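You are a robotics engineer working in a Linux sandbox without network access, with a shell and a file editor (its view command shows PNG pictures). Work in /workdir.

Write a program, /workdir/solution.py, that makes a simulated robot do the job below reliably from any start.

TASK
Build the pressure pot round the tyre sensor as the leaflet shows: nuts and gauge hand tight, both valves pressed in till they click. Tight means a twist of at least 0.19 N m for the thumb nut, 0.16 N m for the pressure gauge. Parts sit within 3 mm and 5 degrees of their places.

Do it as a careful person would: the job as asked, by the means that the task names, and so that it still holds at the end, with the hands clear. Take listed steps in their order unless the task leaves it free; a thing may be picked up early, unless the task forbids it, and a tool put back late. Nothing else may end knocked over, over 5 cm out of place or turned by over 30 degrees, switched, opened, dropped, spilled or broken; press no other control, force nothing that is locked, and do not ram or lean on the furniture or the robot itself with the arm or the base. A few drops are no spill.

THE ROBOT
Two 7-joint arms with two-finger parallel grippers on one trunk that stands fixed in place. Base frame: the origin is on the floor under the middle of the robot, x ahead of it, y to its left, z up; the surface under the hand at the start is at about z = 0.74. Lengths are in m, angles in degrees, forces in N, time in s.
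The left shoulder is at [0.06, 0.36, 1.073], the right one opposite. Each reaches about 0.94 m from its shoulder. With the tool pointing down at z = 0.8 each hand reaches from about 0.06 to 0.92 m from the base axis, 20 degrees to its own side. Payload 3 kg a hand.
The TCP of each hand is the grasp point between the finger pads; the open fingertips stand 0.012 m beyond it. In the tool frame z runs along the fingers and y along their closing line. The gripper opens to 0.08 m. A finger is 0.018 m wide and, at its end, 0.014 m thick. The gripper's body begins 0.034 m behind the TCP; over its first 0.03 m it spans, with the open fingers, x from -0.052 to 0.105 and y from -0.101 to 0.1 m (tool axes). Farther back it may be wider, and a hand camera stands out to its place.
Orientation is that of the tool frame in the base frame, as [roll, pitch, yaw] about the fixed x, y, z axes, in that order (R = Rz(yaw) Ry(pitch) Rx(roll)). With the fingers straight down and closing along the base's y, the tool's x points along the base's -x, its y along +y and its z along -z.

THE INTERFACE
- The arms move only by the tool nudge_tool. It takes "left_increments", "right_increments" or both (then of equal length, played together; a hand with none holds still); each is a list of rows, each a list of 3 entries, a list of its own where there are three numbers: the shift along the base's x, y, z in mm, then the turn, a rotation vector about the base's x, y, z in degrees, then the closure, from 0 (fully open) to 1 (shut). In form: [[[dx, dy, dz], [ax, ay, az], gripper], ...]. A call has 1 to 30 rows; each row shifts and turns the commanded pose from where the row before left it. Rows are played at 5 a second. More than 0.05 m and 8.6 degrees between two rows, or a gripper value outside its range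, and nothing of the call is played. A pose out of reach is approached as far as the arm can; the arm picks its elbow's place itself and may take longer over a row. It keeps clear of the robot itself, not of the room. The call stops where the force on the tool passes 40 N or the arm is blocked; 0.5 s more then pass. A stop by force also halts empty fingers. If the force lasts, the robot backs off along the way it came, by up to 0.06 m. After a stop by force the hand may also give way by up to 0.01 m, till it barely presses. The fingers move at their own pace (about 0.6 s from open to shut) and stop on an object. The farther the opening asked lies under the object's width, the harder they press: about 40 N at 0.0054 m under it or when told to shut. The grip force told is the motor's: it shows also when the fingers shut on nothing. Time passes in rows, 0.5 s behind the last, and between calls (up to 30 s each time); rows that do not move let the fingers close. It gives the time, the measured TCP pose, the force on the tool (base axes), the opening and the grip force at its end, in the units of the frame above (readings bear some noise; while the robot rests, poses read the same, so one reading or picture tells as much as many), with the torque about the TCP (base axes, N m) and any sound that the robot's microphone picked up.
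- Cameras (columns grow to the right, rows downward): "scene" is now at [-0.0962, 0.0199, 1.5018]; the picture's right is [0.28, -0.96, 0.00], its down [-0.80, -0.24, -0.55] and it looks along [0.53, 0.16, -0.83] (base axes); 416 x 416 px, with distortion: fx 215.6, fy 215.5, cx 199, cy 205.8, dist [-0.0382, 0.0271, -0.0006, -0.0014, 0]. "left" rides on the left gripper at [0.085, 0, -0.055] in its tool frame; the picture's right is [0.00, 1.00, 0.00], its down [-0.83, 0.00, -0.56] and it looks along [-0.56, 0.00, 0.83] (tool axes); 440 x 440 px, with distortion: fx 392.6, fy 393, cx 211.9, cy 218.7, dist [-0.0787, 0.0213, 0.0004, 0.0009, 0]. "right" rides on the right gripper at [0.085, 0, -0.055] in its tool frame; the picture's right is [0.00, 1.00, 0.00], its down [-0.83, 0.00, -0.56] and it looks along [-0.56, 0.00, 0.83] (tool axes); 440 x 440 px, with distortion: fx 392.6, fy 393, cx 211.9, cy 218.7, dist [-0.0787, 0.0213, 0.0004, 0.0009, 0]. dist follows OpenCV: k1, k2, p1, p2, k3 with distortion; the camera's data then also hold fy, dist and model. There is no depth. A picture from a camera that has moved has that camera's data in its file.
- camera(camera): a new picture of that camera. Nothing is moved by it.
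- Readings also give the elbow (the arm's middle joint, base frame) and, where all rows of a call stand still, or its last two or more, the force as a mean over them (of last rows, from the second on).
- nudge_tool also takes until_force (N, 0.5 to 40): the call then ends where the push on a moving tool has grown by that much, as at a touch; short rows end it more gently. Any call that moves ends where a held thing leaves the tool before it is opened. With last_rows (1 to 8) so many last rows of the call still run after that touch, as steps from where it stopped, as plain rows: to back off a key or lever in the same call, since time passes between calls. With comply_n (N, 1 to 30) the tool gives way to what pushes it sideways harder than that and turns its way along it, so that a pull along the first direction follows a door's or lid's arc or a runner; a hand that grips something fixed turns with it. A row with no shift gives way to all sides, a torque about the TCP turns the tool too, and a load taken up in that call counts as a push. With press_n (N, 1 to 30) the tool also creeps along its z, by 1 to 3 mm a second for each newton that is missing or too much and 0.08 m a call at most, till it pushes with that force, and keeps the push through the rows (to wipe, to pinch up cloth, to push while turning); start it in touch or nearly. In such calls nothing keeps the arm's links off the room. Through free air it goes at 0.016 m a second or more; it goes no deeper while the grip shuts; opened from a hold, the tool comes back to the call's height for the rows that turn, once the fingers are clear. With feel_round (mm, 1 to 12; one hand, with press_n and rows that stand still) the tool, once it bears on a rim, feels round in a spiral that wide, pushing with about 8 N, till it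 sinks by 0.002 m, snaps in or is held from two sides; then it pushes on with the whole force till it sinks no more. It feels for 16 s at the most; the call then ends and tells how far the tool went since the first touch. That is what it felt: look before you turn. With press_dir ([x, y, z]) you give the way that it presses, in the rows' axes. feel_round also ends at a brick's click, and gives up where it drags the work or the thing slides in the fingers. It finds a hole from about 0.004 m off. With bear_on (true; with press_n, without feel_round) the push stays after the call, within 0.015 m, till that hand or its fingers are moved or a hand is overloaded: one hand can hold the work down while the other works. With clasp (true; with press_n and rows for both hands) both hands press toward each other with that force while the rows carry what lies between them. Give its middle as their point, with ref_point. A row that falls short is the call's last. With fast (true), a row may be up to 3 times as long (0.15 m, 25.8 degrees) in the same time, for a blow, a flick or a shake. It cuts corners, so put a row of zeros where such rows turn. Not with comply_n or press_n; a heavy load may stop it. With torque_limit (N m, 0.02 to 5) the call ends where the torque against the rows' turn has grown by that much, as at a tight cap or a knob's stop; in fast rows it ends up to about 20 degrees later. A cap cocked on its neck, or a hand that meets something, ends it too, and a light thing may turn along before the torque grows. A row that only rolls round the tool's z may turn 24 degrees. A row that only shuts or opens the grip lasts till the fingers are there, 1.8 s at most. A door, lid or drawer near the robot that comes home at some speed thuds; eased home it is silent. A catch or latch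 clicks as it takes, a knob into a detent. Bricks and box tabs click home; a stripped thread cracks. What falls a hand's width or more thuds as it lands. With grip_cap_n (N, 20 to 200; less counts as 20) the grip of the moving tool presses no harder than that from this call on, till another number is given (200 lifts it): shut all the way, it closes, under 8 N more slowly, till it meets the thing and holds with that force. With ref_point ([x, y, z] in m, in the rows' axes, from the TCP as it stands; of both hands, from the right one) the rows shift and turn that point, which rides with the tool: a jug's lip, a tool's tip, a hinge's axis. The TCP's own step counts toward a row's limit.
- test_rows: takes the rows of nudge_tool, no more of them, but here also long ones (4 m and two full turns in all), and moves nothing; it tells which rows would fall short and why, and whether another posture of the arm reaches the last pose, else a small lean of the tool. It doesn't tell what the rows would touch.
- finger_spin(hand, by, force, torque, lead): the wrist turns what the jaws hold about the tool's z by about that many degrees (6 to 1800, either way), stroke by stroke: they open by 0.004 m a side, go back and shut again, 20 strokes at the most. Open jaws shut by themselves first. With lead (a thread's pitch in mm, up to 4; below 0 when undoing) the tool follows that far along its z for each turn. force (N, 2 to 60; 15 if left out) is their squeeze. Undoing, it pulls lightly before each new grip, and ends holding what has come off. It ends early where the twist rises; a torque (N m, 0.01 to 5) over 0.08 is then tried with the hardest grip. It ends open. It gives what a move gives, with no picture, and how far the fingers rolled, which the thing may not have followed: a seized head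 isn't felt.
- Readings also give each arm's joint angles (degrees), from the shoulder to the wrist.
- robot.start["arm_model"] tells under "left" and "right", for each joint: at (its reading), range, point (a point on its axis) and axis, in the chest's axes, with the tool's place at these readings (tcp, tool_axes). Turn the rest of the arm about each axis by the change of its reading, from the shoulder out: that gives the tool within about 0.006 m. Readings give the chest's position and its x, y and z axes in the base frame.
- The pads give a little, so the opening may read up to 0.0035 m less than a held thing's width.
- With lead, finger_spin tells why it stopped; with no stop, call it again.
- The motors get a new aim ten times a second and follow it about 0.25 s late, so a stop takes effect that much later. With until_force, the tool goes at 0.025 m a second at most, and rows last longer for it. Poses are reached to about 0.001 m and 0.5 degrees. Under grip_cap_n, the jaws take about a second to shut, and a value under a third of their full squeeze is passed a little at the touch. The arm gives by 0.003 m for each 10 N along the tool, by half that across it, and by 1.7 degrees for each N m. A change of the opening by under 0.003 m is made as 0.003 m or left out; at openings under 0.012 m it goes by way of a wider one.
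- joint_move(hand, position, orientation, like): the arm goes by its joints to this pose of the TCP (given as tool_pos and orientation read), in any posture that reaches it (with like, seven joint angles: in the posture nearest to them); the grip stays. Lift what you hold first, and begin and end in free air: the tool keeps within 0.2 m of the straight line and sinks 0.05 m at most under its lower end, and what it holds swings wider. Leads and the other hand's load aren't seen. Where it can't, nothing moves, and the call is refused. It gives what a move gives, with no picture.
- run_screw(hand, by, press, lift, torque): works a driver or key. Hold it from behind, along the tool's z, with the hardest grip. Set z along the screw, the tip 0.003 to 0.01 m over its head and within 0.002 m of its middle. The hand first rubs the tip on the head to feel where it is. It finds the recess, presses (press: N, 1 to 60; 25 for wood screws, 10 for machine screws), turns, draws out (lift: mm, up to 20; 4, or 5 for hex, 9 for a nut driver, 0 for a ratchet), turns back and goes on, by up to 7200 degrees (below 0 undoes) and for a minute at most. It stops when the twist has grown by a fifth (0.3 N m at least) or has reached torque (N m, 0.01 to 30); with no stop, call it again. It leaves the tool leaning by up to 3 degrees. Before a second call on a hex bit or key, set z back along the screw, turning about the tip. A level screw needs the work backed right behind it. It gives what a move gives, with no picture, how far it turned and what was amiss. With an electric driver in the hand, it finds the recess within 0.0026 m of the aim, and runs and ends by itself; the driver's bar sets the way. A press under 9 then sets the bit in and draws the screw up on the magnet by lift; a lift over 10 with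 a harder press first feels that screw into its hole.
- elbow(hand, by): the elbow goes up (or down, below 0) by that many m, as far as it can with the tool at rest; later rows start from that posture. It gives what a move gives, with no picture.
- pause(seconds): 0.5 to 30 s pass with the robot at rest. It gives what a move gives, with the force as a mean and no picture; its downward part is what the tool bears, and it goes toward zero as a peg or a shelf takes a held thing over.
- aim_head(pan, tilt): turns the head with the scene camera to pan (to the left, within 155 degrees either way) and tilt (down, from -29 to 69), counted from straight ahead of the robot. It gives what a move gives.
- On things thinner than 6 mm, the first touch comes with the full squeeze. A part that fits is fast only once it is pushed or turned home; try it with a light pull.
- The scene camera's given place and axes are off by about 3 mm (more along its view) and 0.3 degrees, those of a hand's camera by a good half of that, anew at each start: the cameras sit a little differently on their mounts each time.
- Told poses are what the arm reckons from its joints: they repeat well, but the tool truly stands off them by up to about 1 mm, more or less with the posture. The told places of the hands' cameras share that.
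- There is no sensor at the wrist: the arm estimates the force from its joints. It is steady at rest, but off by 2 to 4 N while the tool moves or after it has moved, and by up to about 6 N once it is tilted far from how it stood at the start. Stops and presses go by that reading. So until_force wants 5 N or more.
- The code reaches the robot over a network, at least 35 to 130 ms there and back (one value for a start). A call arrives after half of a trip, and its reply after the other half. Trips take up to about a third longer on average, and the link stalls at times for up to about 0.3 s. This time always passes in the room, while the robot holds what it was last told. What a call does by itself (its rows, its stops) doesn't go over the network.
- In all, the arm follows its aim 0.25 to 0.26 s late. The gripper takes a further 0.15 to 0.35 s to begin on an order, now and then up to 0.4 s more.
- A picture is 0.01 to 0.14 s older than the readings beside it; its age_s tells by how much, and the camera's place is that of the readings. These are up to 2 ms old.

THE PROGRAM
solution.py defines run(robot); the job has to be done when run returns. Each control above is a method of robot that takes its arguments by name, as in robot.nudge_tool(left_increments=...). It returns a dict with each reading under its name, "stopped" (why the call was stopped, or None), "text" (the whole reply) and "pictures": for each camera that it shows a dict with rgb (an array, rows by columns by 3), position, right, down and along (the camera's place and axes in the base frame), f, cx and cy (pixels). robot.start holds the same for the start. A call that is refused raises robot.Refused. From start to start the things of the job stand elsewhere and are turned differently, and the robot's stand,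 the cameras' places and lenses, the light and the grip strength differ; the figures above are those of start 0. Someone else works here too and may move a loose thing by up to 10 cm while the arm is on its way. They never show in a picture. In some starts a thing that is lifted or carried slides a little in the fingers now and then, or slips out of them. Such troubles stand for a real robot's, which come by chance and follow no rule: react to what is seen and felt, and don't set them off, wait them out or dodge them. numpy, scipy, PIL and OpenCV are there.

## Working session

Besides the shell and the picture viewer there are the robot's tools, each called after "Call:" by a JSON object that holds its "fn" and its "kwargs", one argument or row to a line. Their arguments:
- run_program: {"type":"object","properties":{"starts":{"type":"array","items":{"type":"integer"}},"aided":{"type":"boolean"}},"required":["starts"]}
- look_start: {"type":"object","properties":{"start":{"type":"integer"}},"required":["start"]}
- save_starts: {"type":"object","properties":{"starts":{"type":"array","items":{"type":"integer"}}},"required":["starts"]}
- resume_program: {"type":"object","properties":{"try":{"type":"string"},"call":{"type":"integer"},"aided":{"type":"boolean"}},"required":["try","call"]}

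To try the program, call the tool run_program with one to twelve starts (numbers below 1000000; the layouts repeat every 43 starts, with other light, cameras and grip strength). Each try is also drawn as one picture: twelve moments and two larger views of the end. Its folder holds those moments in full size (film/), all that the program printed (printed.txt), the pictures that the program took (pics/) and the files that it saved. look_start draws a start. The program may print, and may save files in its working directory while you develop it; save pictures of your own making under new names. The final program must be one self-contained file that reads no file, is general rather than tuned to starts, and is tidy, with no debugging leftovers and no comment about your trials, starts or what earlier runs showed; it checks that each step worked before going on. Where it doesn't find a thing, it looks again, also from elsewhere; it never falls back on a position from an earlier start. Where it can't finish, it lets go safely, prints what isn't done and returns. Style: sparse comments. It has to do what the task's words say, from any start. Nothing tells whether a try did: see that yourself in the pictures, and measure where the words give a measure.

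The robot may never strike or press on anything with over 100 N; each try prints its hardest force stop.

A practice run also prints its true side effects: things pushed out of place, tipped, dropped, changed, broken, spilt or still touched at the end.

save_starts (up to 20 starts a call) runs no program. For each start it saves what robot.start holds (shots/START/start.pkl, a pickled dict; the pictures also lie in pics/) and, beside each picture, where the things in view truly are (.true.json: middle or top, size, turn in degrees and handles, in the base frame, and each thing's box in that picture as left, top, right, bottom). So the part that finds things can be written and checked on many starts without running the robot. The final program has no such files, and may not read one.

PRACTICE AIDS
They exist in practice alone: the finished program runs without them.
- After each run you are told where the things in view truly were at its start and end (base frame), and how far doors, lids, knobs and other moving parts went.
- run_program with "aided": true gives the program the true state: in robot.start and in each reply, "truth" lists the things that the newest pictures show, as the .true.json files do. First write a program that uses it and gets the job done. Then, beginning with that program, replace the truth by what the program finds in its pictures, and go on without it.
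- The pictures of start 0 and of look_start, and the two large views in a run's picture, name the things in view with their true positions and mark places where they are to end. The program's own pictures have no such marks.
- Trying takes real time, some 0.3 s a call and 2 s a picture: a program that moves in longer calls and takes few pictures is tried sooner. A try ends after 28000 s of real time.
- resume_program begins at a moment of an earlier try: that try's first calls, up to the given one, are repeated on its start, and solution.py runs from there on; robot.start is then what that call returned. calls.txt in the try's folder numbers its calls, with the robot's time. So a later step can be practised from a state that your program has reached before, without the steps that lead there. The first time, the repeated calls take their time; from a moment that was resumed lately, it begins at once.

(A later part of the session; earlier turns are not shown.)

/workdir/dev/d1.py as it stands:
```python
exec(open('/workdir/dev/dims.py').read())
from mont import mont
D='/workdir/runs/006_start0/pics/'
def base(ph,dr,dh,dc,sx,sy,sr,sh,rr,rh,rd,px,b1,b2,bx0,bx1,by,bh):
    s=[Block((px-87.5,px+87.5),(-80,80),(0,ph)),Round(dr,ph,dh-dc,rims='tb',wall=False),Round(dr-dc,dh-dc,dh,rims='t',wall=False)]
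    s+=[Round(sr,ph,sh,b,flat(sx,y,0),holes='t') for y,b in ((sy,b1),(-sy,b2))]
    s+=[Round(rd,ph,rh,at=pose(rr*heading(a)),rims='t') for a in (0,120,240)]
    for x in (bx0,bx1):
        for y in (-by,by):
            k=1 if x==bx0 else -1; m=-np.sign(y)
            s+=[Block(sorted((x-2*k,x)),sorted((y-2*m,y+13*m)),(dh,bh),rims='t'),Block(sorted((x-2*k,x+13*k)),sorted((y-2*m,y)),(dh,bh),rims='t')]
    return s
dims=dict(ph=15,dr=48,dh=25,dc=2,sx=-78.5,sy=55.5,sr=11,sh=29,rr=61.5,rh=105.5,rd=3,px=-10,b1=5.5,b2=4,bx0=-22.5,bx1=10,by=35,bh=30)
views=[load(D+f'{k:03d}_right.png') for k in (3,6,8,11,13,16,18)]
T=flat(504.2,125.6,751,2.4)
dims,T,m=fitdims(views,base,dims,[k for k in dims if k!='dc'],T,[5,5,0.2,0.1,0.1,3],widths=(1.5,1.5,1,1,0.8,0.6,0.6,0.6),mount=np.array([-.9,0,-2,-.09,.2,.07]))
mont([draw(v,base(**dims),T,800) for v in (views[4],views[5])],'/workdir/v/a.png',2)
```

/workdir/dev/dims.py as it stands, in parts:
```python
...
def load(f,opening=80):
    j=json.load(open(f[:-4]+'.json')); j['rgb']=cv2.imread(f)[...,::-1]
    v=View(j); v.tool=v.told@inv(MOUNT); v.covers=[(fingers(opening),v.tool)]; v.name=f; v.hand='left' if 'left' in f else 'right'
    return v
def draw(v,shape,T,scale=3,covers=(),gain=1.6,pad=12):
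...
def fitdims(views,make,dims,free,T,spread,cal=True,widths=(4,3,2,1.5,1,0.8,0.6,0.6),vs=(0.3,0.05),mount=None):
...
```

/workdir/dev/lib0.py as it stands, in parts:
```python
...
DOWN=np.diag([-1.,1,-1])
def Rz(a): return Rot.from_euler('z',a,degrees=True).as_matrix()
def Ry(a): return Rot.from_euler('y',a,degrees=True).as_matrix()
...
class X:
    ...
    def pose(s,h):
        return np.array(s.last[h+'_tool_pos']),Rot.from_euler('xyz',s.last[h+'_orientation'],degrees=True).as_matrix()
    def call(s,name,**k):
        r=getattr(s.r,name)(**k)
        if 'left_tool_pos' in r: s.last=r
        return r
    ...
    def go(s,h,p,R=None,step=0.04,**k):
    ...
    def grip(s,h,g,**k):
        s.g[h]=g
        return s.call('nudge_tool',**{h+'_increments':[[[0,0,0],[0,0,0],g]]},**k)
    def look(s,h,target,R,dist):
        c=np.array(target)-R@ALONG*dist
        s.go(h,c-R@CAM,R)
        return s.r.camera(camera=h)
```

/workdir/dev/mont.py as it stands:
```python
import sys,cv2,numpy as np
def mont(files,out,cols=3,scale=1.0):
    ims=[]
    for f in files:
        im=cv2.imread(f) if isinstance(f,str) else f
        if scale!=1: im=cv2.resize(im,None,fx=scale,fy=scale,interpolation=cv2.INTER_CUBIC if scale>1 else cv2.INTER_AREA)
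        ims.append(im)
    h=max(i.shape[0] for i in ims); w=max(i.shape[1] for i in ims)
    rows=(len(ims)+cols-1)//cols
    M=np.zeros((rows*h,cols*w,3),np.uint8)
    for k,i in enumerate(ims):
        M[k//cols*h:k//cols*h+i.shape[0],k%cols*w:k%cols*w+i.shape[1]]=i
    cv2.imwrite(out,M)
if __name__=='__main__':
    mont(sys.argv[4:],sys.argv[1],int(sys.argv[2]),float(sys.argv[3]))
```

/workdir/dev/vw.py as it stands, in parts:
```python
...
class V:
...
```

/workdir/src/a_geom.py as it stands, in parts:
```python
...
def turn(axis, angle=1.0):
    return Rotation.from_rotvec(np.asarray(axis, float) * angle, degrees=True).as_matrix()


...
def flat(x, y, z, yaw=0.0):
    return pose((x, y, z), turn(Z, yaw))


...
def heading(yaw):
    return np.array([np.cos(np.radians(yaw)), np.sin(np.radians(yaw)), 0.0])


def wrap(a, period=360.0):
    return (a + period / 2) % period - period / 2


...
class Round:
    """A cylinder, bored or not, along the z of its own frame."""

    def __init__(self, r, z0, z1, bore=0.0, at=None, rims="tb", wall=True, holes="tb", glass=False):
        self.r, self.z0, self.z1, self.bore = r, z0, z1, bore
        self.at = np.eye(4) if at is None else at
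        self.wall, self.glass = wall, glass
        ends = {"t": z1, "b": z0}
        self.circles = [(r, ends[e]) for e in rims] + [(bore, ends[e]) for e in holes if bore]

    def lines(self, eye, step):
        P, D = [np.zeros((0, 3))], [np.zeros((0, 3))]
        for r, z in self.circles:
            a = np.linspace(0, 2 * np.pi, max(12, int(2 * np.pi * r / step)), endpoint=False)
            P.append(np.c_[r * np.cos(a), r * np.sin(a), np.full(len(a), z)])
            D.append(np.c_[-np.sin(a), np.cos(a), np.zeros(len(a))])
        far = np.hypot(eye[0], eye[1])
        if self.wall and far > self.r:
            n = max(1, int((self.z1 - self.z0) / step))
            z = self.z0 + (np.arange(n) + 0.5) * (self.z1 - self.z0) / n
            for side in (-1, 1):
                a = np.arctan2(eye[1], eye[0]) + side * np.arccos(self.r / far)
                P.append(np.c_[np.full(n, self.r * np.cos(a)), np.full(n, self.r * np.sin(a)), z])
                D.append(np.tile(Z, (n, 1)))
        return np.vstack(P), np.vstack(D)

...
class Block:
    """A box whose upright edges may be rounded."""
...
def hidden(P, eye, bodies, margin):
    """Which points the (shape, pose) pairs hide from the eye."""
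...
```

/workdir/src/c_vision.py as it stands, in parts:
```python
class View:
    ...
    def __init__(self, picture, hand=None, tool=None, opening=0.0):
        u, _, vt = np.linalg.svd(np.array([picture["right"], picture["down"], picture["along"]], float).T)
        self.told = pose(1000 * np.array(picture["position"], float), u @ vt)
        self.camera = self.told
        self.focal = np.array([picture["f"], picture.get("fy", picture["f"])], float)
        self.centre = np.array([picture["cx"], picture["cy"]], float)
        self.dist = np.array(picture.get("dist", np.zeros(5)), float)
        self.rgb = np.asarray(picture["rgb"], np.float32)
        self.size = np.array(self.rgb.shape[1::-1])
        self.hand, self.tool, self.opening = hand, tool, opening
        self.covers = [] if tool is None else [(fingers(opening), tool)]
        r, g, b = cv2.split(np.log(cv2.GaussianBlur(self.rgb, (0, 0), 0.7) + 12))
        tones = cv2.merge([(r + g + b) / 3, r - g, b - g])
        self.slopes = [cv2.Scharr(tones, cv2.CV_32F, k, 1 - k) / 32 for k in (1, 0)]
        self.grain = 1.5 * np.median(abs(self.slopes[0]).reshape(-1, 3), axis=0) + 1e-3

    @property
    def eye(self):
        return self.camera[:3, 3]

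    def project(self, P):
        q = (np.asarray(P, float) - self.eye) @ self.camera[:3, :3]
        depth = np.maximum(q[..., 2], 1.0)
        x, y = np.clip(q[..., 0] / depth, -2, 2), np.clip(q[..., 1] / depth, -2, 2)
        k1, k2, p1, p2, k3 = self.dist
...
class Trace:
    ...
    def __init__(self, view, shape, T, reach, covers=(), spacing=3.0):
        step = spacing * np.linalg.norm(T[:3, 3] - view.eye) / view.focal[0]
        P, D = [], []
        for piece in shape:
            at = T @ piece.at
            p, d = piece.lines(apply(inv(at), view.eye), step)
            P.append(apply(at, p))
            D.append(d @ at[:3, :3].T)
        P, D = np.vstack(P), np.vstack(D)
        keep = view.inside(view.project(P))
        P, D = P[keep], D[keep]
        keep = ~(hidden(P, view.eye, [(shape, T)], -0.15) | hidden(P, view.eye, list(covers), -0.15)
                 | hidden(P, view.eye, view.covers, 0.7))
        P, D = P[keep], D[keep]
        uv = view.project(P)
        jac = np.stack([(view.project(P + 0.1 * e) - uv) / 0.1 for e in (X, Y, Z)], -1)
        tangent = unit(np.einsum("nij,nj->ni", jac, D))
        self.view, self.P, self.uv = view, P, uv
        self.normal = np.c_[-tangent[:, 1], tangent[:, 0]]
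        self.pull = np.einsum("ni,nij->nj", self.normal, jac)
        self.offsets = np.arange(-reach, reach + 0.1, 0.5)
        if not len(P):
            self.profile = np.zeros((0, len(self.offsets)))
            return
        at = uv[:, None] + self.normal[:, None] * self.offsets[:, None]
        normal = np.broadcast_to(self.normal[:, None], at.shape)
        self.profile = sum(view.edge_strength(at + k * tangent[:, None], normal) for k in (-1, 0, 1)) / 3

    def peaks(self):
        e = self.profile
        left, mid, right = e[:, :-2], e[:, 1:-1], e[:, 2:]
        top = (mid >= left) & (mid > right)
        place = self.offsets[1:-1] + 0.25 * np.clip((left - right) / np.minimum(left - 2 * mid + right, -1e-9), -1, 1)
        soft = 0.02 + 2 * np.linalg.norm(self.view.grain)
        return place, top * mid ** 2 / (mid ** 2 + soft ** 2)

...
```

View /workdir/v/b.png

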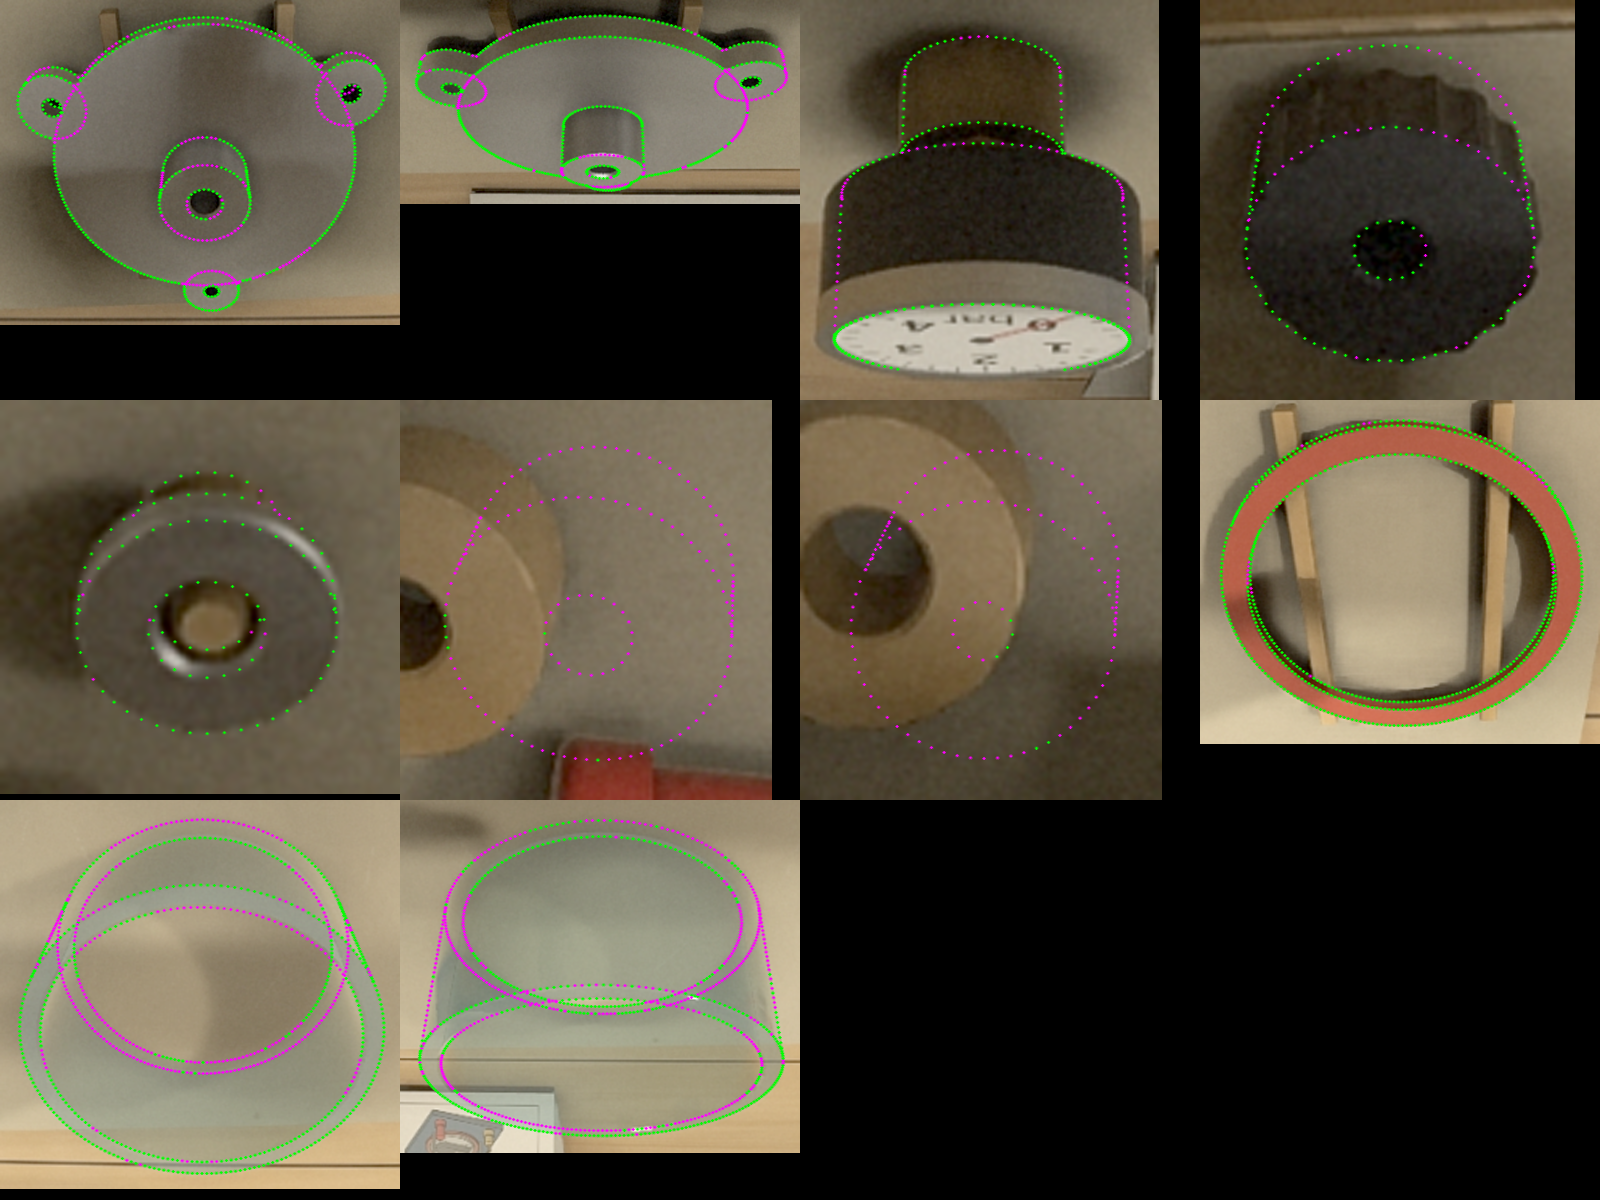

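```bash
cd /workdir
cat dev/lib0.py > solution.py; cat >> solution.py <<'E'
def run(robot):
    x=X(robot)
    def P(h='right'): print(x.last['time_s'],x.last[h+'_tool_pos'],x.last[h+'_orientation'],x.last[h+'_force'],x.last['stopped'])
    def n(rows,**k): x.call('nudge_tool',right_increments=rows,**k); P()
    x.go('left',[0.35,0.45,1.1])
    p=np.array([0.6,-0.1,0.9]); x.go('right',p,DOWN); P()
    z=[[0,0,0],[0,0,0],0]
    x.call('pause',seconds=0.5); P()
    n([z]); n([z,z])
    for k in range(3): n([[[0.3,0,0],[0,0,0],0]])
    for k in range(3): n([[[0,-0.3,0],[0,0,0.2],0]])
    n([[[0,0,-30],[0,0,0],0]]); n([[[0,0,30],[0,0,0],0]]);n([[[0,0,-30],[0,0,0],0],z,z]); n([[[0,0,30],[0,0,0],0],z,z])
    for k in range(3): x.go('right',p,DOWN); P()
    for rows in ([[[100,0,0],[0,0,0],0]],[[[100,0,0],[0,0,0],0],[[300,0,0],[0,0,0],0]],[[[0,0,0],[0,0,170],0]]):
        r=robot.test_rows(right_increments=rows); print({k:v for k,v in r.items() if k not in('truth','text')})
    for t,R in (([445,-120,752],DOWN),):
        t=np.array([0.435,0.058,0.752])
        x.look('right',t,Ry(34)@DOWN,0.13); x.look('right',t,DOWN,0.13); x.look('right',t,Rz(80)@DOWN,0.13)
    x.go('right',[0.42,-0.12,0.8],DOWN); x.grip('right',1); P()
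    n([[[0,0,-4],[0,0,0],1]]*15,until_force=6)
    n([[[0,0,0],[0,0,0],1]]*3)
    print(x.last['text'][:200])
    n([[[0,0,3],[0,0,0],1]])
    n([[[0,0,-1],[0,0,0],1]]*10,until_force=6)
    n([[[0,0,0],[0,0,0],1]]*5,press_n=10)
    print(x.last['text'][:200])
    n([[[0,0,20],[0,0,0],1]])
E
```

```text
(no output)
```

Call:
{"fn": "run_program", "kwargs": {
  "starts": [3],
  "aided": true
}}

```text
start 3: the program ran to its end; ended at 36 s after 35 calls; force stops 0; side effects: none; picture: runs/008_start3/film.png
truly, at the start (base frame, m): pot base middle [0.615, 0.188, 0.804], turned 85.0 degrees; sealed tyre sensor middle [0.493, 0.359, 0.764], turned -77.0 degrees; rubber seal middle [0.7, 0.507, 0.761], turned -90.0 degrees; pot tube middle [0.694, 0.362, 0.778], turned -90.0 degrees; rubber seal middle [0.55, 0.508, 0.761], turned -90.0 degrees; pot lid middle [0.699, -0.013, 0.773], turned -90.0 degrees; thick washer middle [0.576, 0.028, 0.76], turned -90.0 degrees; thick washer middle [0.576, -0.027, 0.76], turned -90.0 degrees; thick washer middle [0.576, -0.082, 0.76], turned -90.0 degrees; thumb nut middle [0.434, 0.058, 0.752], turned 90.0 degrees; thumb nut middle [0.746, 0.098, 0.758], turned 137.0 degrees; thumb nut middle [0.594, -0.191, 0.758], turned -89.0 degrees; pressure gauge middle [0.705, -0.153, 0.776], turned -90.0 degrees; filler valve middle [0.455, -0.162, 0.76], turned -10.0 degrees; safety valve middle [0.572, -0.292, 0.749], turned 157.0 degrees; beige parts board middle [0.613, 0.178, 0.753], turned -90.0 degrees
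truly, at the end (base frame, m): pot base middle [0.615, 0.188, 0.804], turned 85.0 degrees; sealed tyre sensor middle [0.493, 0.359, 0.764], turned -77.0 degrees; rubber seal middle [0.7, 0.507, 0.761], turned -90.0 degrees; pot tube middle [0.694, 0.362, 0.778], turned -90.0 degrees; rubber seal middle [0.55, 0.508, 0.761], turned -90.0 degrees; pot lid middle [0.699, -0.013, 0.773], turned -90.0 degrees; thumb nut middle [0.434, 0.058, 0.752], turned 90.0 degrees; thumb nut middle [0.746, 0.098, 0.758], turned 137.0 degrees; filler valve middle [0.455, -0.162, 0.76], turned -10.0 degrees; beige parts board middle [0.613, 0.178, 0.753], turned -90.0 degrees
 -0.1006, 0.9001] [-179.9, 0.1, 179.9] [0.7, -0.6, -1.1] None
7.4 [0.6006, -0.1005, 0.9002] [-179.9, 0.1, 179.9] [0.7, -1.0, -0.9] None
8.2 [0.6006, -0.1005, 0.9003] [-179.9, 0.1, 179.9] [0.6, -1.0, -1.0] None
8.9 [0.6006, -0.1005, 0.9003] [-179.9, 0.1, 179.9] [0.7, -1.0, -1.0] None
9.7 [0.6006, -0.1005, 0.9003] [-179.9, 0.1, -179.6] [0.4, -1.0, -0.7] None
10.4 [0.6006, -0.1005, 0.9002] [-179.9, 0.1, -179.6] [0.4, -1.0, -0.6] None
11.2 [0.6002, -0.1008, 0.871] [-179.9, 0.1, -179.6] [-1.2, -1.0, 0.8] None
11.9 [0.6002, -0.1009, 0.9001] [-179.9, 0.0, -179.6] [0.7, 1.2, -1.2] None
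13.1 [0.6003, -0.1011, 0.8705] [-179.9, 0.1, -179.6] [-0.3, 1.3, -0.1] None
14.3 [0.6005, -0.1012, 0.9001] [-179.9, 0.1, -179.6] [-1.3, -0.3, -0.8] None
15.0 [0.6001, -0.0997, 0.9001] [-179.9, 0.1, -179.5] [-1.0, -0.6, -1.6] None
15.8 [0.5999, -0.0995, 0.9] [179.7, 0.0, 179.6] [-0.5, -0.9, -2.5] None
16.5 [0.6003, -0.1007, 0.8996] [179.7, 0.0, -179.9] [-1.1, -1.6, -1.3] None
{'stopped': None, 'every row is in reach': '', 'pictures': {}}
{'stopped': None, 'right hand would fall short': 'row 2 (row 2: the arm is stretched; short by 0.177 m and 0.0 degrees; no clear posture reaches the last pose from here)', 'pictures': {}}
{'stopped': None, 'every row is in reach': '', 'pictures': {}}
27.2 [0.4199, -0.1198, 0.8001] [179.8, 0.0, 180.0] [-0.9, -0.3, 0.3] None
30.6 [0.4196, -0.1199, 0.7521] [179.8, 0.0, 180.0] [0.8, 0.5, 1.9] stopped in row 14 (right hand): the force on the tool changed by as much as was asked; the commanded pose now lies on the row's line, as far along as the tool got
31.7 [0.4196, -0.1199, 0.7521] [179.8, 0.0, 180.0] [0.8, 0.9, 1.2] None
time_s: 31.7
left_tool_pos: [0.3499, 0.4497, 1.0998]
left_orientation: [-180.0, 0.0, -179.9]
left_force: [-0.4, 0.9, -1.6]
left_mean force: [-0.43, 0.88, -1.63]
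left_torque: [-0.19, -0.09, 0.0]
left_g
32.5 [0.4197, -0.1199, 0.7552] [179.8, 0.1, 180.0] [0.2, 1.5, 0.1] None
34.1 [0.4199, -0.12, 0.752] [179.8, 0.0, 180.0] [0.1, 0.5, -0.5] stopped in row 5 (right hand): the force on the tool changed by as much as was asked; the commanded pose now lies on the row's line, as far along as the tool got
35.6 [0.4199, -0.1199, 0.752] [179.9, 0.0, 180.0] [-2.0, -0.6, 7.5] None
time_s: 35.6
left_tool_pos: [0.3498, 0.4497, 1.0998]
left_orientation: [-180.0, 0.0, -179.9]
left_force: [-0.3, 1.1, -1.8]
left_mean force: [-0.26, 1.14, -1.79]
left_torque: [-0.29, -0.08, -0.03]
left
36.4 [0.4196, -0.1203, 0.7687] [179.8, 0.1, 180.0] [-0.8, 0.2, 1.2] None
```

```bash
cd /workdir; head -12 runs/008_start3/printed.txt | cut -c1-150; f=($(ls runs/008_start3/pics/*.png | grep -v 000_)); python3 - <<'E'
import sys,glob,cv2,numpy as np; sys.path.insert(0,'/workdir/dev')
from mont import mont
f=[x for x in sorted(glob.glob('/workdir/runs/008_start3/pics/*right.png')) if '000_' not in x]
mont([(255*(cv2.imread(x)[130:310,120:300]/255)**0.55).astype(np.uint8) for x in f],'/workdir/v/a.png',3,2.5)
E
```

```text
3.1 [0.5996, -0.1005, 0.9006] [-179.9, -0.1, 180.0] [0.9, -0.2, -0.3] None
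4.2 [0.5994, -0.1006, 0.9001] [-179.9, 0.1, 179.9] [0.7, -0.6, -1.2] None
4.9 [0.5994, -0.1006, 0.9001] [-179.9, 0.1, 179.9] [0.7, -0.6, -1.1] None
5.9 [0.5994, -0.1006, 0.9001] [-179.9, 0.1, 179.9] [0.8, -0.5, -1.1] None
6.6 [0.5994, -0.1006, 0.9001] [-179.9, 0.1, 179.9] [0.7, -0.6, -1.1] None
7.4 [0.6006, -0.1005, 0.9002] [-179.9, 0.1, 179.9] [0.7, -1.0, -0.9] None
8.2 [0.6006, -0.1005, 0.9003] [-179.9, 0.1, 179.9] [0.6, -1.0, -1.0] None
8.9 [0.6006, -0.1005, 0.9003] [-179.9, 0.1, 179.9] [0.7, -1.0, -1.0] None
9.7 [0.6006, -0.1005, 0.9003] [-179.9, 0.1, -179.6] [0.4, -1.0, -0.7] None
10.4 [0.6006, -0.1005, 0.9002] [-179.9, 0.1, -179.6] [0.4, -1.0, -0.6] None
11.2 [0.6002, -0.1008, 0.871] [-179.9, 0.1, -179.6] [-1.2, -1.0, 0.8] None
11.9 [0.6002, -0.1009, 0.9001] [-179.9, 0.0, -179.6] [0.7, 1.2, -1.2] None
```

View /workdir/v/a.png

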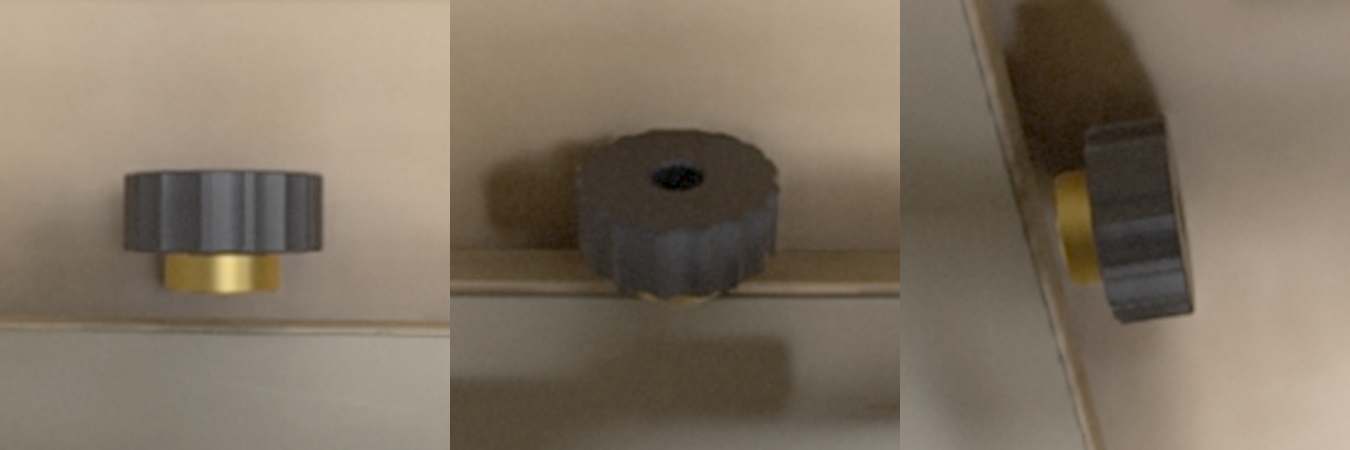

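```bash
cd /workdir; cat dev/lib0.py > solution.py; cat >> solution.py <<'E'
def run(robot):
    x=X(robot); rng=np.random.default_rng(0)
    x.go('left',[0.35,0.45,1.1])
    p0,R0=x.pose('right'); aim=p0*1000
    def path(pts):
        nonlocal aim
        rows=[]
        for q in pts:
            d=np.array(q)-aim; n=int(max(1,np.ceil(np.linalg.norm(d)/40)))
            rows+=[[(d/n).tolist(),[0,0,0],0]]*n; aim=np.array(q,float)
        x.call('nudge_tool',right_increments=rows)
        p,R=x.pose('right')
        return np.r_[p*1000-aim,Rot.from_matrix(R@R0.T).as_rotvec(degrees=True)]
    np.set_printoptions(precision=2,suppress=True,linewidth=200)
    res={}
    for k in range(14):
        c=np.array([620,0,900.])+rng.uniform(-60,60,3)*[1,1,0.2]
        far=lambda: c+rng.uniform(-25,25,3)
        pats={'plain':[far(),c],'zeros':[far(),c,c,c,c],'diag':[far(),c+[3,3,6],c+[2,2,4],c+[1,1,2],c],
          'slowz':[far(),c+[0,0,8],c+[0,0,6],c+[0,0,4],c+[0,0,2],c],
          'dither':[far(),c]+[c+r*np.array([np.cos(a),np.sin(a),0]) for r,a in zip(np.linspace(2.5,0,10),np.arange(10)*np.pi/2)],
          'back':[far(),c,c+[4,4,4],c+[4,4,4],c-[2,2,2],c-[2,2,2],c+[1,1,1],c+[1,1,1],c,c]}
        for n,p in pats.items(): res.setdefault(n,[]).append(path(p))
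        e=res['back'][-1]; m=np.mean(res['zeros'],0)
        seq=[]
        for j in range(4):
            err=(x.pose('right')[0]*1000-c); seq.append(np.hypot(*err[:2])); path([aim-0.7*err])
        res.setdefault('loop',[]).append(seq+[0,0])
    for n,r in res.items(): print(n,np.mean(r,0),np.std(r,0))
    print(np.array(res['loop'])[:,:4].T)
E
```

```text
(no output)
```

Call:
{"fn": "run_program", "kwargs": {
  "starts": [12],
  "aided": true
}}

```text
start 12: the program ran to its end; ended at 208 s after 141 calls; force stops 0; side effects: none; picture: runs/009_start12/film.png
truly, at the start (base frame, m): pot base middle [0.603, 0.142, 0.804], turned -89.0 degrees; sealed tyre sensor middle [0.46, 0.331, 0.764], turned -99.0 degrees; rubber seal middle [0.692, 0.474, 0.761], turned -89.0 degrees; pot tube middle [0.709, 0.315, 0.778], turned -22.0 degrees; rubber seal middle [0.542, 0.471, 0.761], turned -89.0 degrees; pot lid middle [0.704, -0.046, 0.773], turned -89.0 degrees; thumb nut middle [0.763, 0.117, 0.758], turned -75.0 degrees; pressure gauge middle [0.713, -0.186, 0.776], turned -89.0 degrees; beige parts board middle [0.613, 0.142, 0.753], turned -89.0 degrees; pressure pot leaflet middle [0.92, 0.127, 0.873], turned -93.0 degrees
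truly, at the end (base frame, m): pot base middle [0.603, 0.142, 0.804], turned -89.0 degrees; sealed tyre sensor middle [0.46, 0.331, 0.764], turned -99.0 degrees; rubber seal middle [0.692, 0.474, 0.761], turned -89.0 degrees; pot tube middle [0.709, 0.315, 0.778], turned -22.0 degrees; rubber seal middle [0.542, 0.471, 0.761], turned -89.0 degrees; pot lid middle [0.704, -0.046, 0.773], turned -89.0 degrees; thick washer middle [0.58, -0.008, 0.76], turned -89.0 degrees; thick washer middle [0.581, -0.063, 0.76], turned -89.0 degrees; thumb nut middle [0.763, 0.117, 0.758], turned -75.0 degrees; pressure gauge middle [0.713, -0.186, 0.776], turned -89.0 degrees; beige parts board middle [0.613, 0.142, 0.753], turned -89.0 degrees; pressure pot leaflet middle [0.92, 0.127, 0.873], turned -93.0 degrees
plain [-0.86 -0.09  0.15 -0.01  0.01  0.01] [0.45 0.48 0.41 0.05 0.09 0.04]
zeros [-0.67 -0.08  0.18  0.    0.    0.  ] [0.38 0.36 0.28 0.   0.   0.  ]
diag [-0.47 -0.07  0.27  0.    0.    0.  ] [0.35 0.34 0.25 0.   0.   0.  ]
slowz [-0.62  0.08  0.06  0.    0.    0.  ] [0.35 0.27 0.27 0.   0.   0.  ]
dither [-0.47 -0.36  0.11  0.    0.    0.  ] [0.32 0.3  0.31 0.   0.   0.  ]
back [-0.48  0.01  0.16  0.    0.    0.  ] [0.5  0.36 0.26 0.   0.   0.  ]
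loop [0.66 0.36 0.42 0.43 0.   0.  ] [0.42 0.26 0.24 0.24 0.   0.  ]
[[0.4  0.09 0.35 0.52 0.44 0.88 0.62 0.16 0.1  1.26 1.24 0.85 1.26 1.07]
 [0.33 0.13 0.19 0.75 0.4  0.96 0.66 0.05 0.1  0.14 0.21 0.44 0.22 0.49]
 [0.4  0.18 0.19 0.49 0.87 0.85 0.53 0.54 0.1  0.1  0.27 0.32 0.35 0.63]
 [0.78 0.22 0.19 0.54 0.27 0.71 0.65 0.71 0.1  0.1  0.3  0.32 0.76 0.37]]
```

```bash
cd /workdir
python3 - <<'E'
s=open('/workdir/src/c_vision.py').read()
old=s[s.index("        r, g, b = cv2.split(np.log"):s.index("    @property")]
new='''        r, g, b = cv2.split(cv2.GaussianBlur(self.rgb, (0, 0), 0.7) * BEIGE / np.median(self.rgb, axis=(0, 1)).clip(1)
                            * np.median(self.rgb[..., 1]))
        tones = cv2.merge([(r + g + b) / 3, 1.5 * (r - g), 1.5 * (b - g)])
        self.slopes = [cv2.Scharr(tones, cv2.CV_32F, k, 1 - k) / 32 for k in (1, 0)]
        self.light = cv2.GaussianBlur(tones[..., 0], (0, 0), 2)
        self.grain = float(np.median(np.linalg.norm(self.slopes[0], axis=-1)))

'''.replace(" * BEIGE / np"," / np")
s=s.replace(old,new)
s=s.replace('''        soft = 0.02 + 2 * np.linalg.norm(self.view.grain)
''','''        soft = 2 * self.view.grain + 0.015 * self.light[:, None]
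''')
s=s.replace('''        self.offsets = np.arange(-reach''','''        self.light = view.light[uv[:, 1].astype(int), uv[:, 0].astype(int)]
        self.offsets = np.arange(-reach''')
s=s.replace('''        keep = ~(hidden(P, view.eye, [(shape, T)], -0.15) | hidden(P, view.eye, list(covers), -0.15)
                 | hidden(P, view.eye, view.covers, 0.7))''','''        keep = ~(hidden(P, view.eye, [(shape, T), *covers], -0.15) | hidden(P, view.eye, view.covers, 0.7)
                 | hidden(P + 0.2 * T[:3, 2], view.eye, [], 0))''').replace('''
                 | hidden(P + 0.2 * T[:3, 2], view.eye, [], 0))''',')')
open('/workdir/src/c_vision.py','w').write(s)
s=open('/workdir/src/a_geom.py').read()
s=s.replace('''holes="tb", glass=False):
        self.r, self.z0''','''holes="tb", glass=False, arcs=None):
        self.r, self.z0''')
s=s.replace("self.wall, self.glass = wall, glass\n        ends","self.wall, self.glass, self.arcs = wall, glass, arcs\n        ends")
s=s.replace('''            P.append(np.c_[r * np.cos(a), r * np.sin(a), np.full(len(a), z)])
            D.append''','''            if self.arcs and r == self.r:
                a = a[self.arcs(np.degrees(a))]
            P.append(np.c_[r * np.cos(a), r * np.sin(a), np.full(len(a), z)])
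            D.append''')
open('/workdir/src/a_geom.py','w').write(s)
E
cd dev; python3 d1.py; cat > d3.py <<'E'
exec(open('/workdir/dev/d2.py').read().split("def lid")[0])
M=np.array([-.9,-.1,-1.2,-.05,.2,.08])
def lying(c,yaw,tilt,half):
    a=turn(Z,yaw)@turn(Y,tilt); return pose(np.array(c)-half*a[:,2],a)
def filler(r0,z1,r1,z2,r2,z3): return [Round(r0,0,z1,rims='b'),Round(r1,z1,z2),Round(r2,z2+3,z3,rims='t')]
go('filler',['022_right','024_right'],filler,dict(r0=5,z1=12,r1=9,z2=28,r2=3.7,z3=48),lying((394,-35.5,760),-116,90,24),[2,2,.3,2,2,2],show=(0,1))
def safety(r0,z1,r1,z2,r2,z3): return [Round(r0,0,z1,rims='b'),Round(r1,z1,z2,rims='b'),Round(r2,z2,z3)]
go('safety',['026_right','029_right'],safety,dict(r0=3.4,z1=11,r1=8,z2=29.5,r2=10,z3=38),lying((470,-178.5,760),79+180,84,19),[2,2,.5,2,2,2],show=(0,1))
def holder(r,h,b): return [Round(r,0,h,b,holes='t')]
go('holder',['026_right','029_right'],holder,dict(r=11,h=15,b=4.5),flat(444,-207,751),[9,9,.5,.1,.1,.01],show=(1,),widths=(12,9,6,4,3,2,1,.7))
go('holder',['026_right','029_right','051_right','056_right'],holder,dict(r=13,h=15,b=5.5),flat(523,-204,751),[9,9,.5,.1,.1,.01],show=(0,),widths=(12,9,6,4,3,2,1,.7))
def lid(r,h,br,bh,bb,er,rr,hole):
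    return [Round(r,0,h,arcs=lambda a:abs(wrap(a,120))>11.5),Round(br,h,bh,bb,holes='t')]+[Round(er,0,h,hole,flat(*rr*heading(a),a),arcs=lambda a:abs(wrap(a))<112) for a in (0,120,240)]
go('lid',['044_right','046_right','049_right'],lid,dict(r=57,h=8,br=16,bh=28,bb=6,er=12,rr=61.5,hole=3.7),flat(592,-60.5,759,2.4),[5,5,1,.1,.1,3],show=(0,))
def gauge(r,z0,z1,hr,hh,dial,z2):
    return [Round(r,z0,z2),Round(r,z2,z1,rims='t'),Round(dial,z1-0.1,z1+0.01,rims='t',wall=False),Round(hr,-5,hh)]
go('gauge',['051_right','053_right','056_right'],gauge,dict(r=25,z0=18,z1=41,hr=13,hh=10,dial=22.5,z2=35),flat(612.6,-199.9,756),[5,5,.5,.1,.1,.01],show=(2,),widths=(1.5,1,1,.7,.7))
ML=np.array([0.35,-1.15,-1.13,-0.08,0.01,-0.13])
def sensor(a,b,h,c,sz,sa,s0,s1,s2,s3,r1,r2,r3,l0,l1,lw):
    at=pose((b,0,sz),turn(Y,90-sa))
    return [Block((-b,b),(-a,a),(0,h),c,rims='t'),Block((-b,b),(-a,a),(0,h-0.5),c,rims='b'),Block((-lw,lw),(l0,l1),(h,h+.01),rims='t'),Round(r1,s0,s1,at=at),Round(r2,s1,s2,at=at,rims='t'),Round(r3,s2,s3,at=at,rims='t')]
go('sensor',['059_left','062_left','064_left','066_left'],sensor,dict(a=32,b=15,h=13,c=8,sz=8,sa=20,s0=3,s1=21,s2=30,s3=37,r1=6.5,r2=4.5,r3=3.6,l0=5,l1=25,lw=8),flat(370,258.5,751,159),[5,5,.3,.1,.1,5],m=ML,show=(0,1,2,3),fixed=('c',))
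mont(ims,'/workdir/v/b.png',4)
E
python3 d3.py
```

```text
{'ph': 13.07, 'dr': 47.73, 'dh': 23.52, 'sx': -78.42, 'sy': 55.33, 'sr': 10.86, 'sh': 27.21, 'rr': 61.38, 'rh': 102.7, 'rd': 2.97, 'px': -9.69, 'b1': 6.28, 'b2': 3.68, 'bx0': -22.48, 'bx1': 10.3, 'by': 34.96, 'bh': 28.63}
pose [504.04 125.59 751.59] [-0.12 -0.01  2.42] mount [-0.94 -0.23 -1.05 -0.04  0.21  0.07] sup 0.783 viewerr [0.31 0.79 0.79 0.03 0.03 0.04]
filler
{'r0': 4.73, 'z1': 11.6, 'r1': 8.74, 'z2': 27.39, 'r2': 3.58, 'z3': 47.58}
pose [404.1  -13.84 759.95] [ 87.93  55.37 -87.51] mount [-0.9   0.   -2.   -0.09  0.2   0.07] sup 0.696 viewerr [0.08 0.09 0.05 0.01 0.   0.  ]
safety
{'r0': 0.71, 'z1': 11.59, 'r1': 7.77, 'z2': 29.61, 'r2': 9.83, 'z3': 37.53}
pose [ 472.7  -159.86  758.09] [ 73.   61.6 -78.7] mount [-0.9   0.   -2.   -0.09  0.2   0.07] sup 0.803 viewerr [0.04 0.06 0.03 0.   0.01 0.01]
holder
{'r': 12.18, 'h': 14.3, 'b': 4.26}
pose [ 442.34 -207.42  750.91] [-0.01 -0.02  0.  ] mount [-0.9  -0.   -2.   -0.09  0.2   0.07] sup 0.772 viewerr [0.11 0.09 0.12 0.01 0.   0.  ]
holder
{'r': 13.61, 'h': 14.3, 'b': 5.6}
pose [ 517.5  -204.06  751.14] [-0.02 -0.03  0.  ] mount [-0.9  -0.   -2.   -0.09  0.2   0.07] sup 0.735 viewerr [0.17 0.33 0.19 0.02 0.01 0.01]
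lid
{'r': 57.31, 'h': 8.12, 'br': 16.05, 'bh': 28.2, 'bb': 6.42, 'er': 12.14, 'rr': 61.21, 'hole': 3.62}
pose [591.82 -60.51 758.67] [-0.08 -0.08  2.42] mount [-0.9   0.   -2.   -0.09  0.2   0.07] sup 0.768 viewerr [0.21 0.13 0.31 0.01 0.04 0.01]
gauge
{'r': 25.38, 'z0': 19.21, 'z1': 40.9, 'hr': 13.68, 'hh': 9.75, 'dial': 22.49, 'z2': 35.84}
pose [ 612.89 -199.88  756.04] [-0.03 -0.03 -0.  ] mount [-0.9   0.   -2.   -0.09  0.2   0.07] sup 0.651 viewerr [0.1  0.12 0.27 0.02 0.01 0.01]
sensor
{'a': 32.91, 'b': 14.52, 'h': 12.79, 'sz': 7.94, 'sa': 20.37, 's0': 6.55, 's1': 20.03, 's2': 31.05, 's3': 37.55, 'r1': 6.78, 'r2': 4.11, 'r3': 3.68, 'l0': 3.79, 'l1': 25.93, 'lw': 8.11}
pose [370.84 256.64 751.24] [2.0000e-02 1.6000e-01 1.5831e+02] mount [ 0.35 -1.15 -1.13 -0.08  0.01 -0.13] sup 0.748 viewerr [0.65 0.97 0.45 0.07 0.05 0.01]
```

View /workdir/v/b.png

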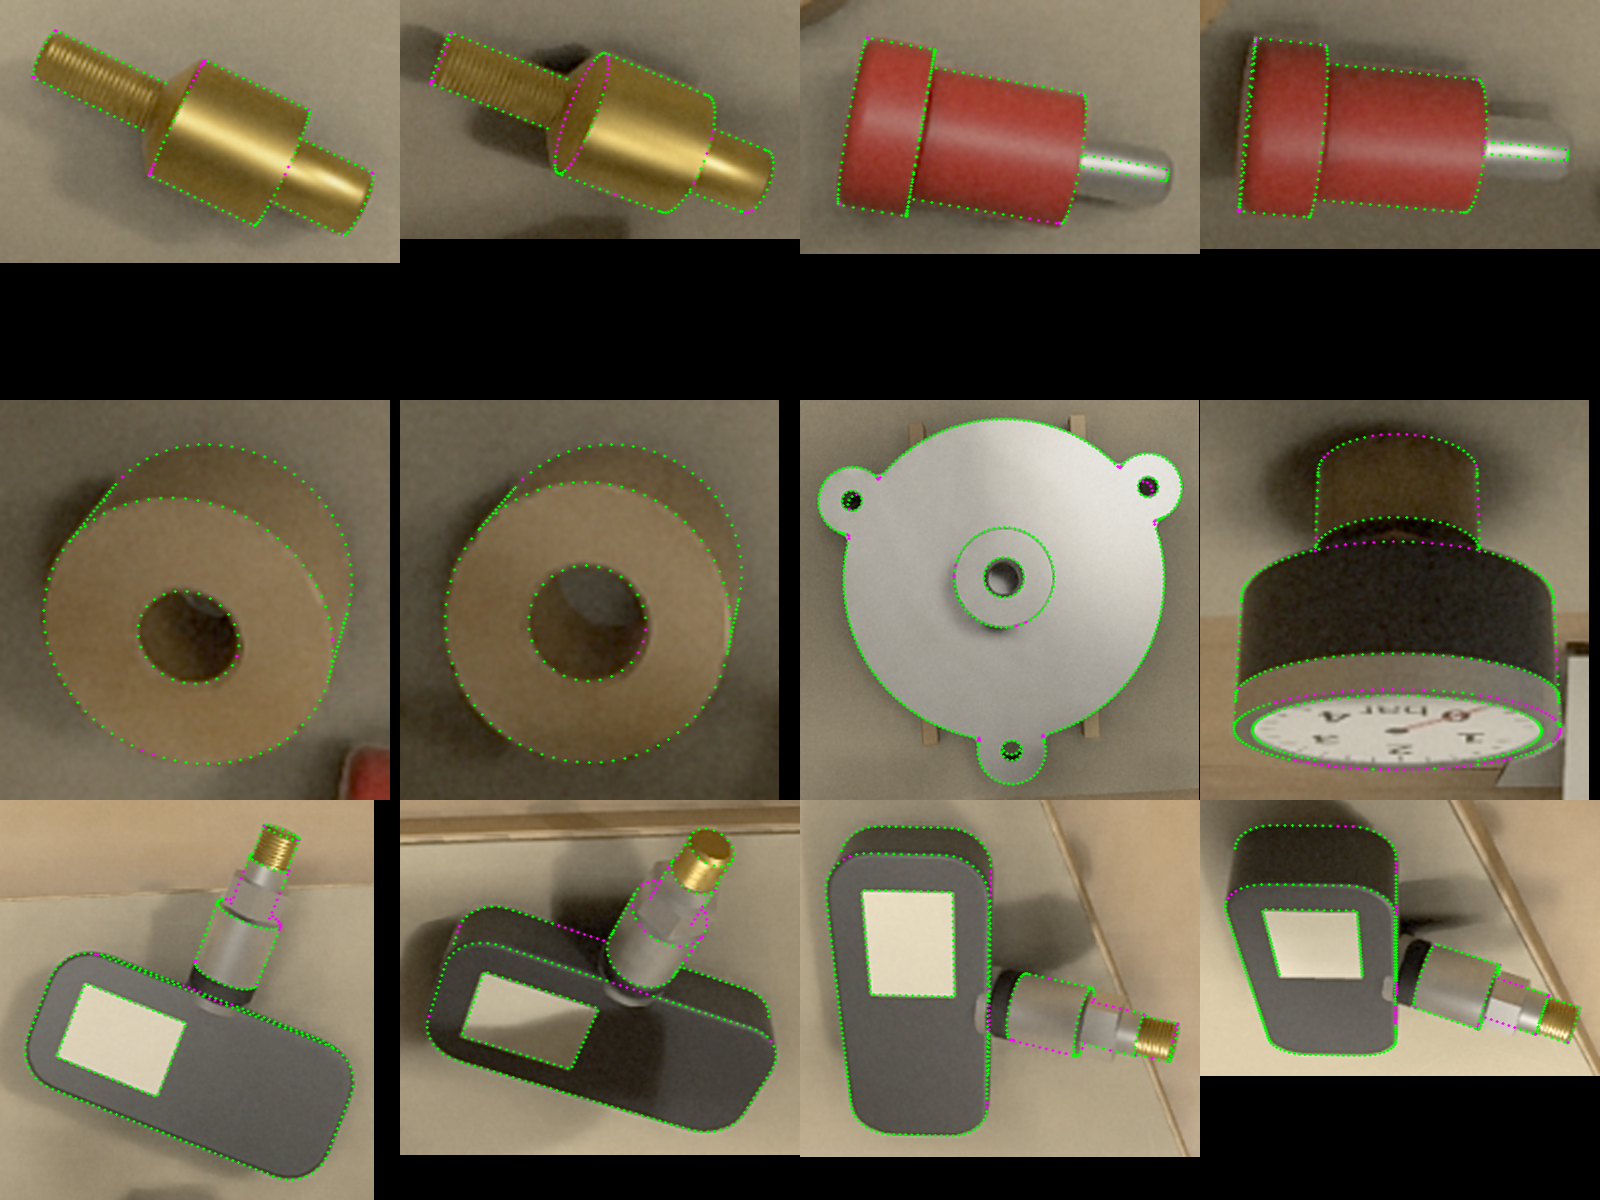

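```bash
cd /workdir; python3 - <<'E'
import sys,glob,cv2,numpy as np; sys.path.insert(0,'/workdir/dev')
from mont import mont
g=lambda x:(255*(x/255)**0.5).astype(np.uint8)
a=[g(cv2.imread('runs/007_start38/pics/016_right.png')[300:440,90:330]),g(cv2.imread('runs/006_start0/pics/003_right.png')[300:440,0:120]),g(cv2.imread('runs/006_start0/pics/003_right.png')[300:440,320:440])]
cv2.imwrite('v/a.png',cv2.resize(np.hstack(a),None,fx=3.5,fy=3.5,interpolation=cv2.INTER_CUBIC))
E
```

```text
(no output)
```

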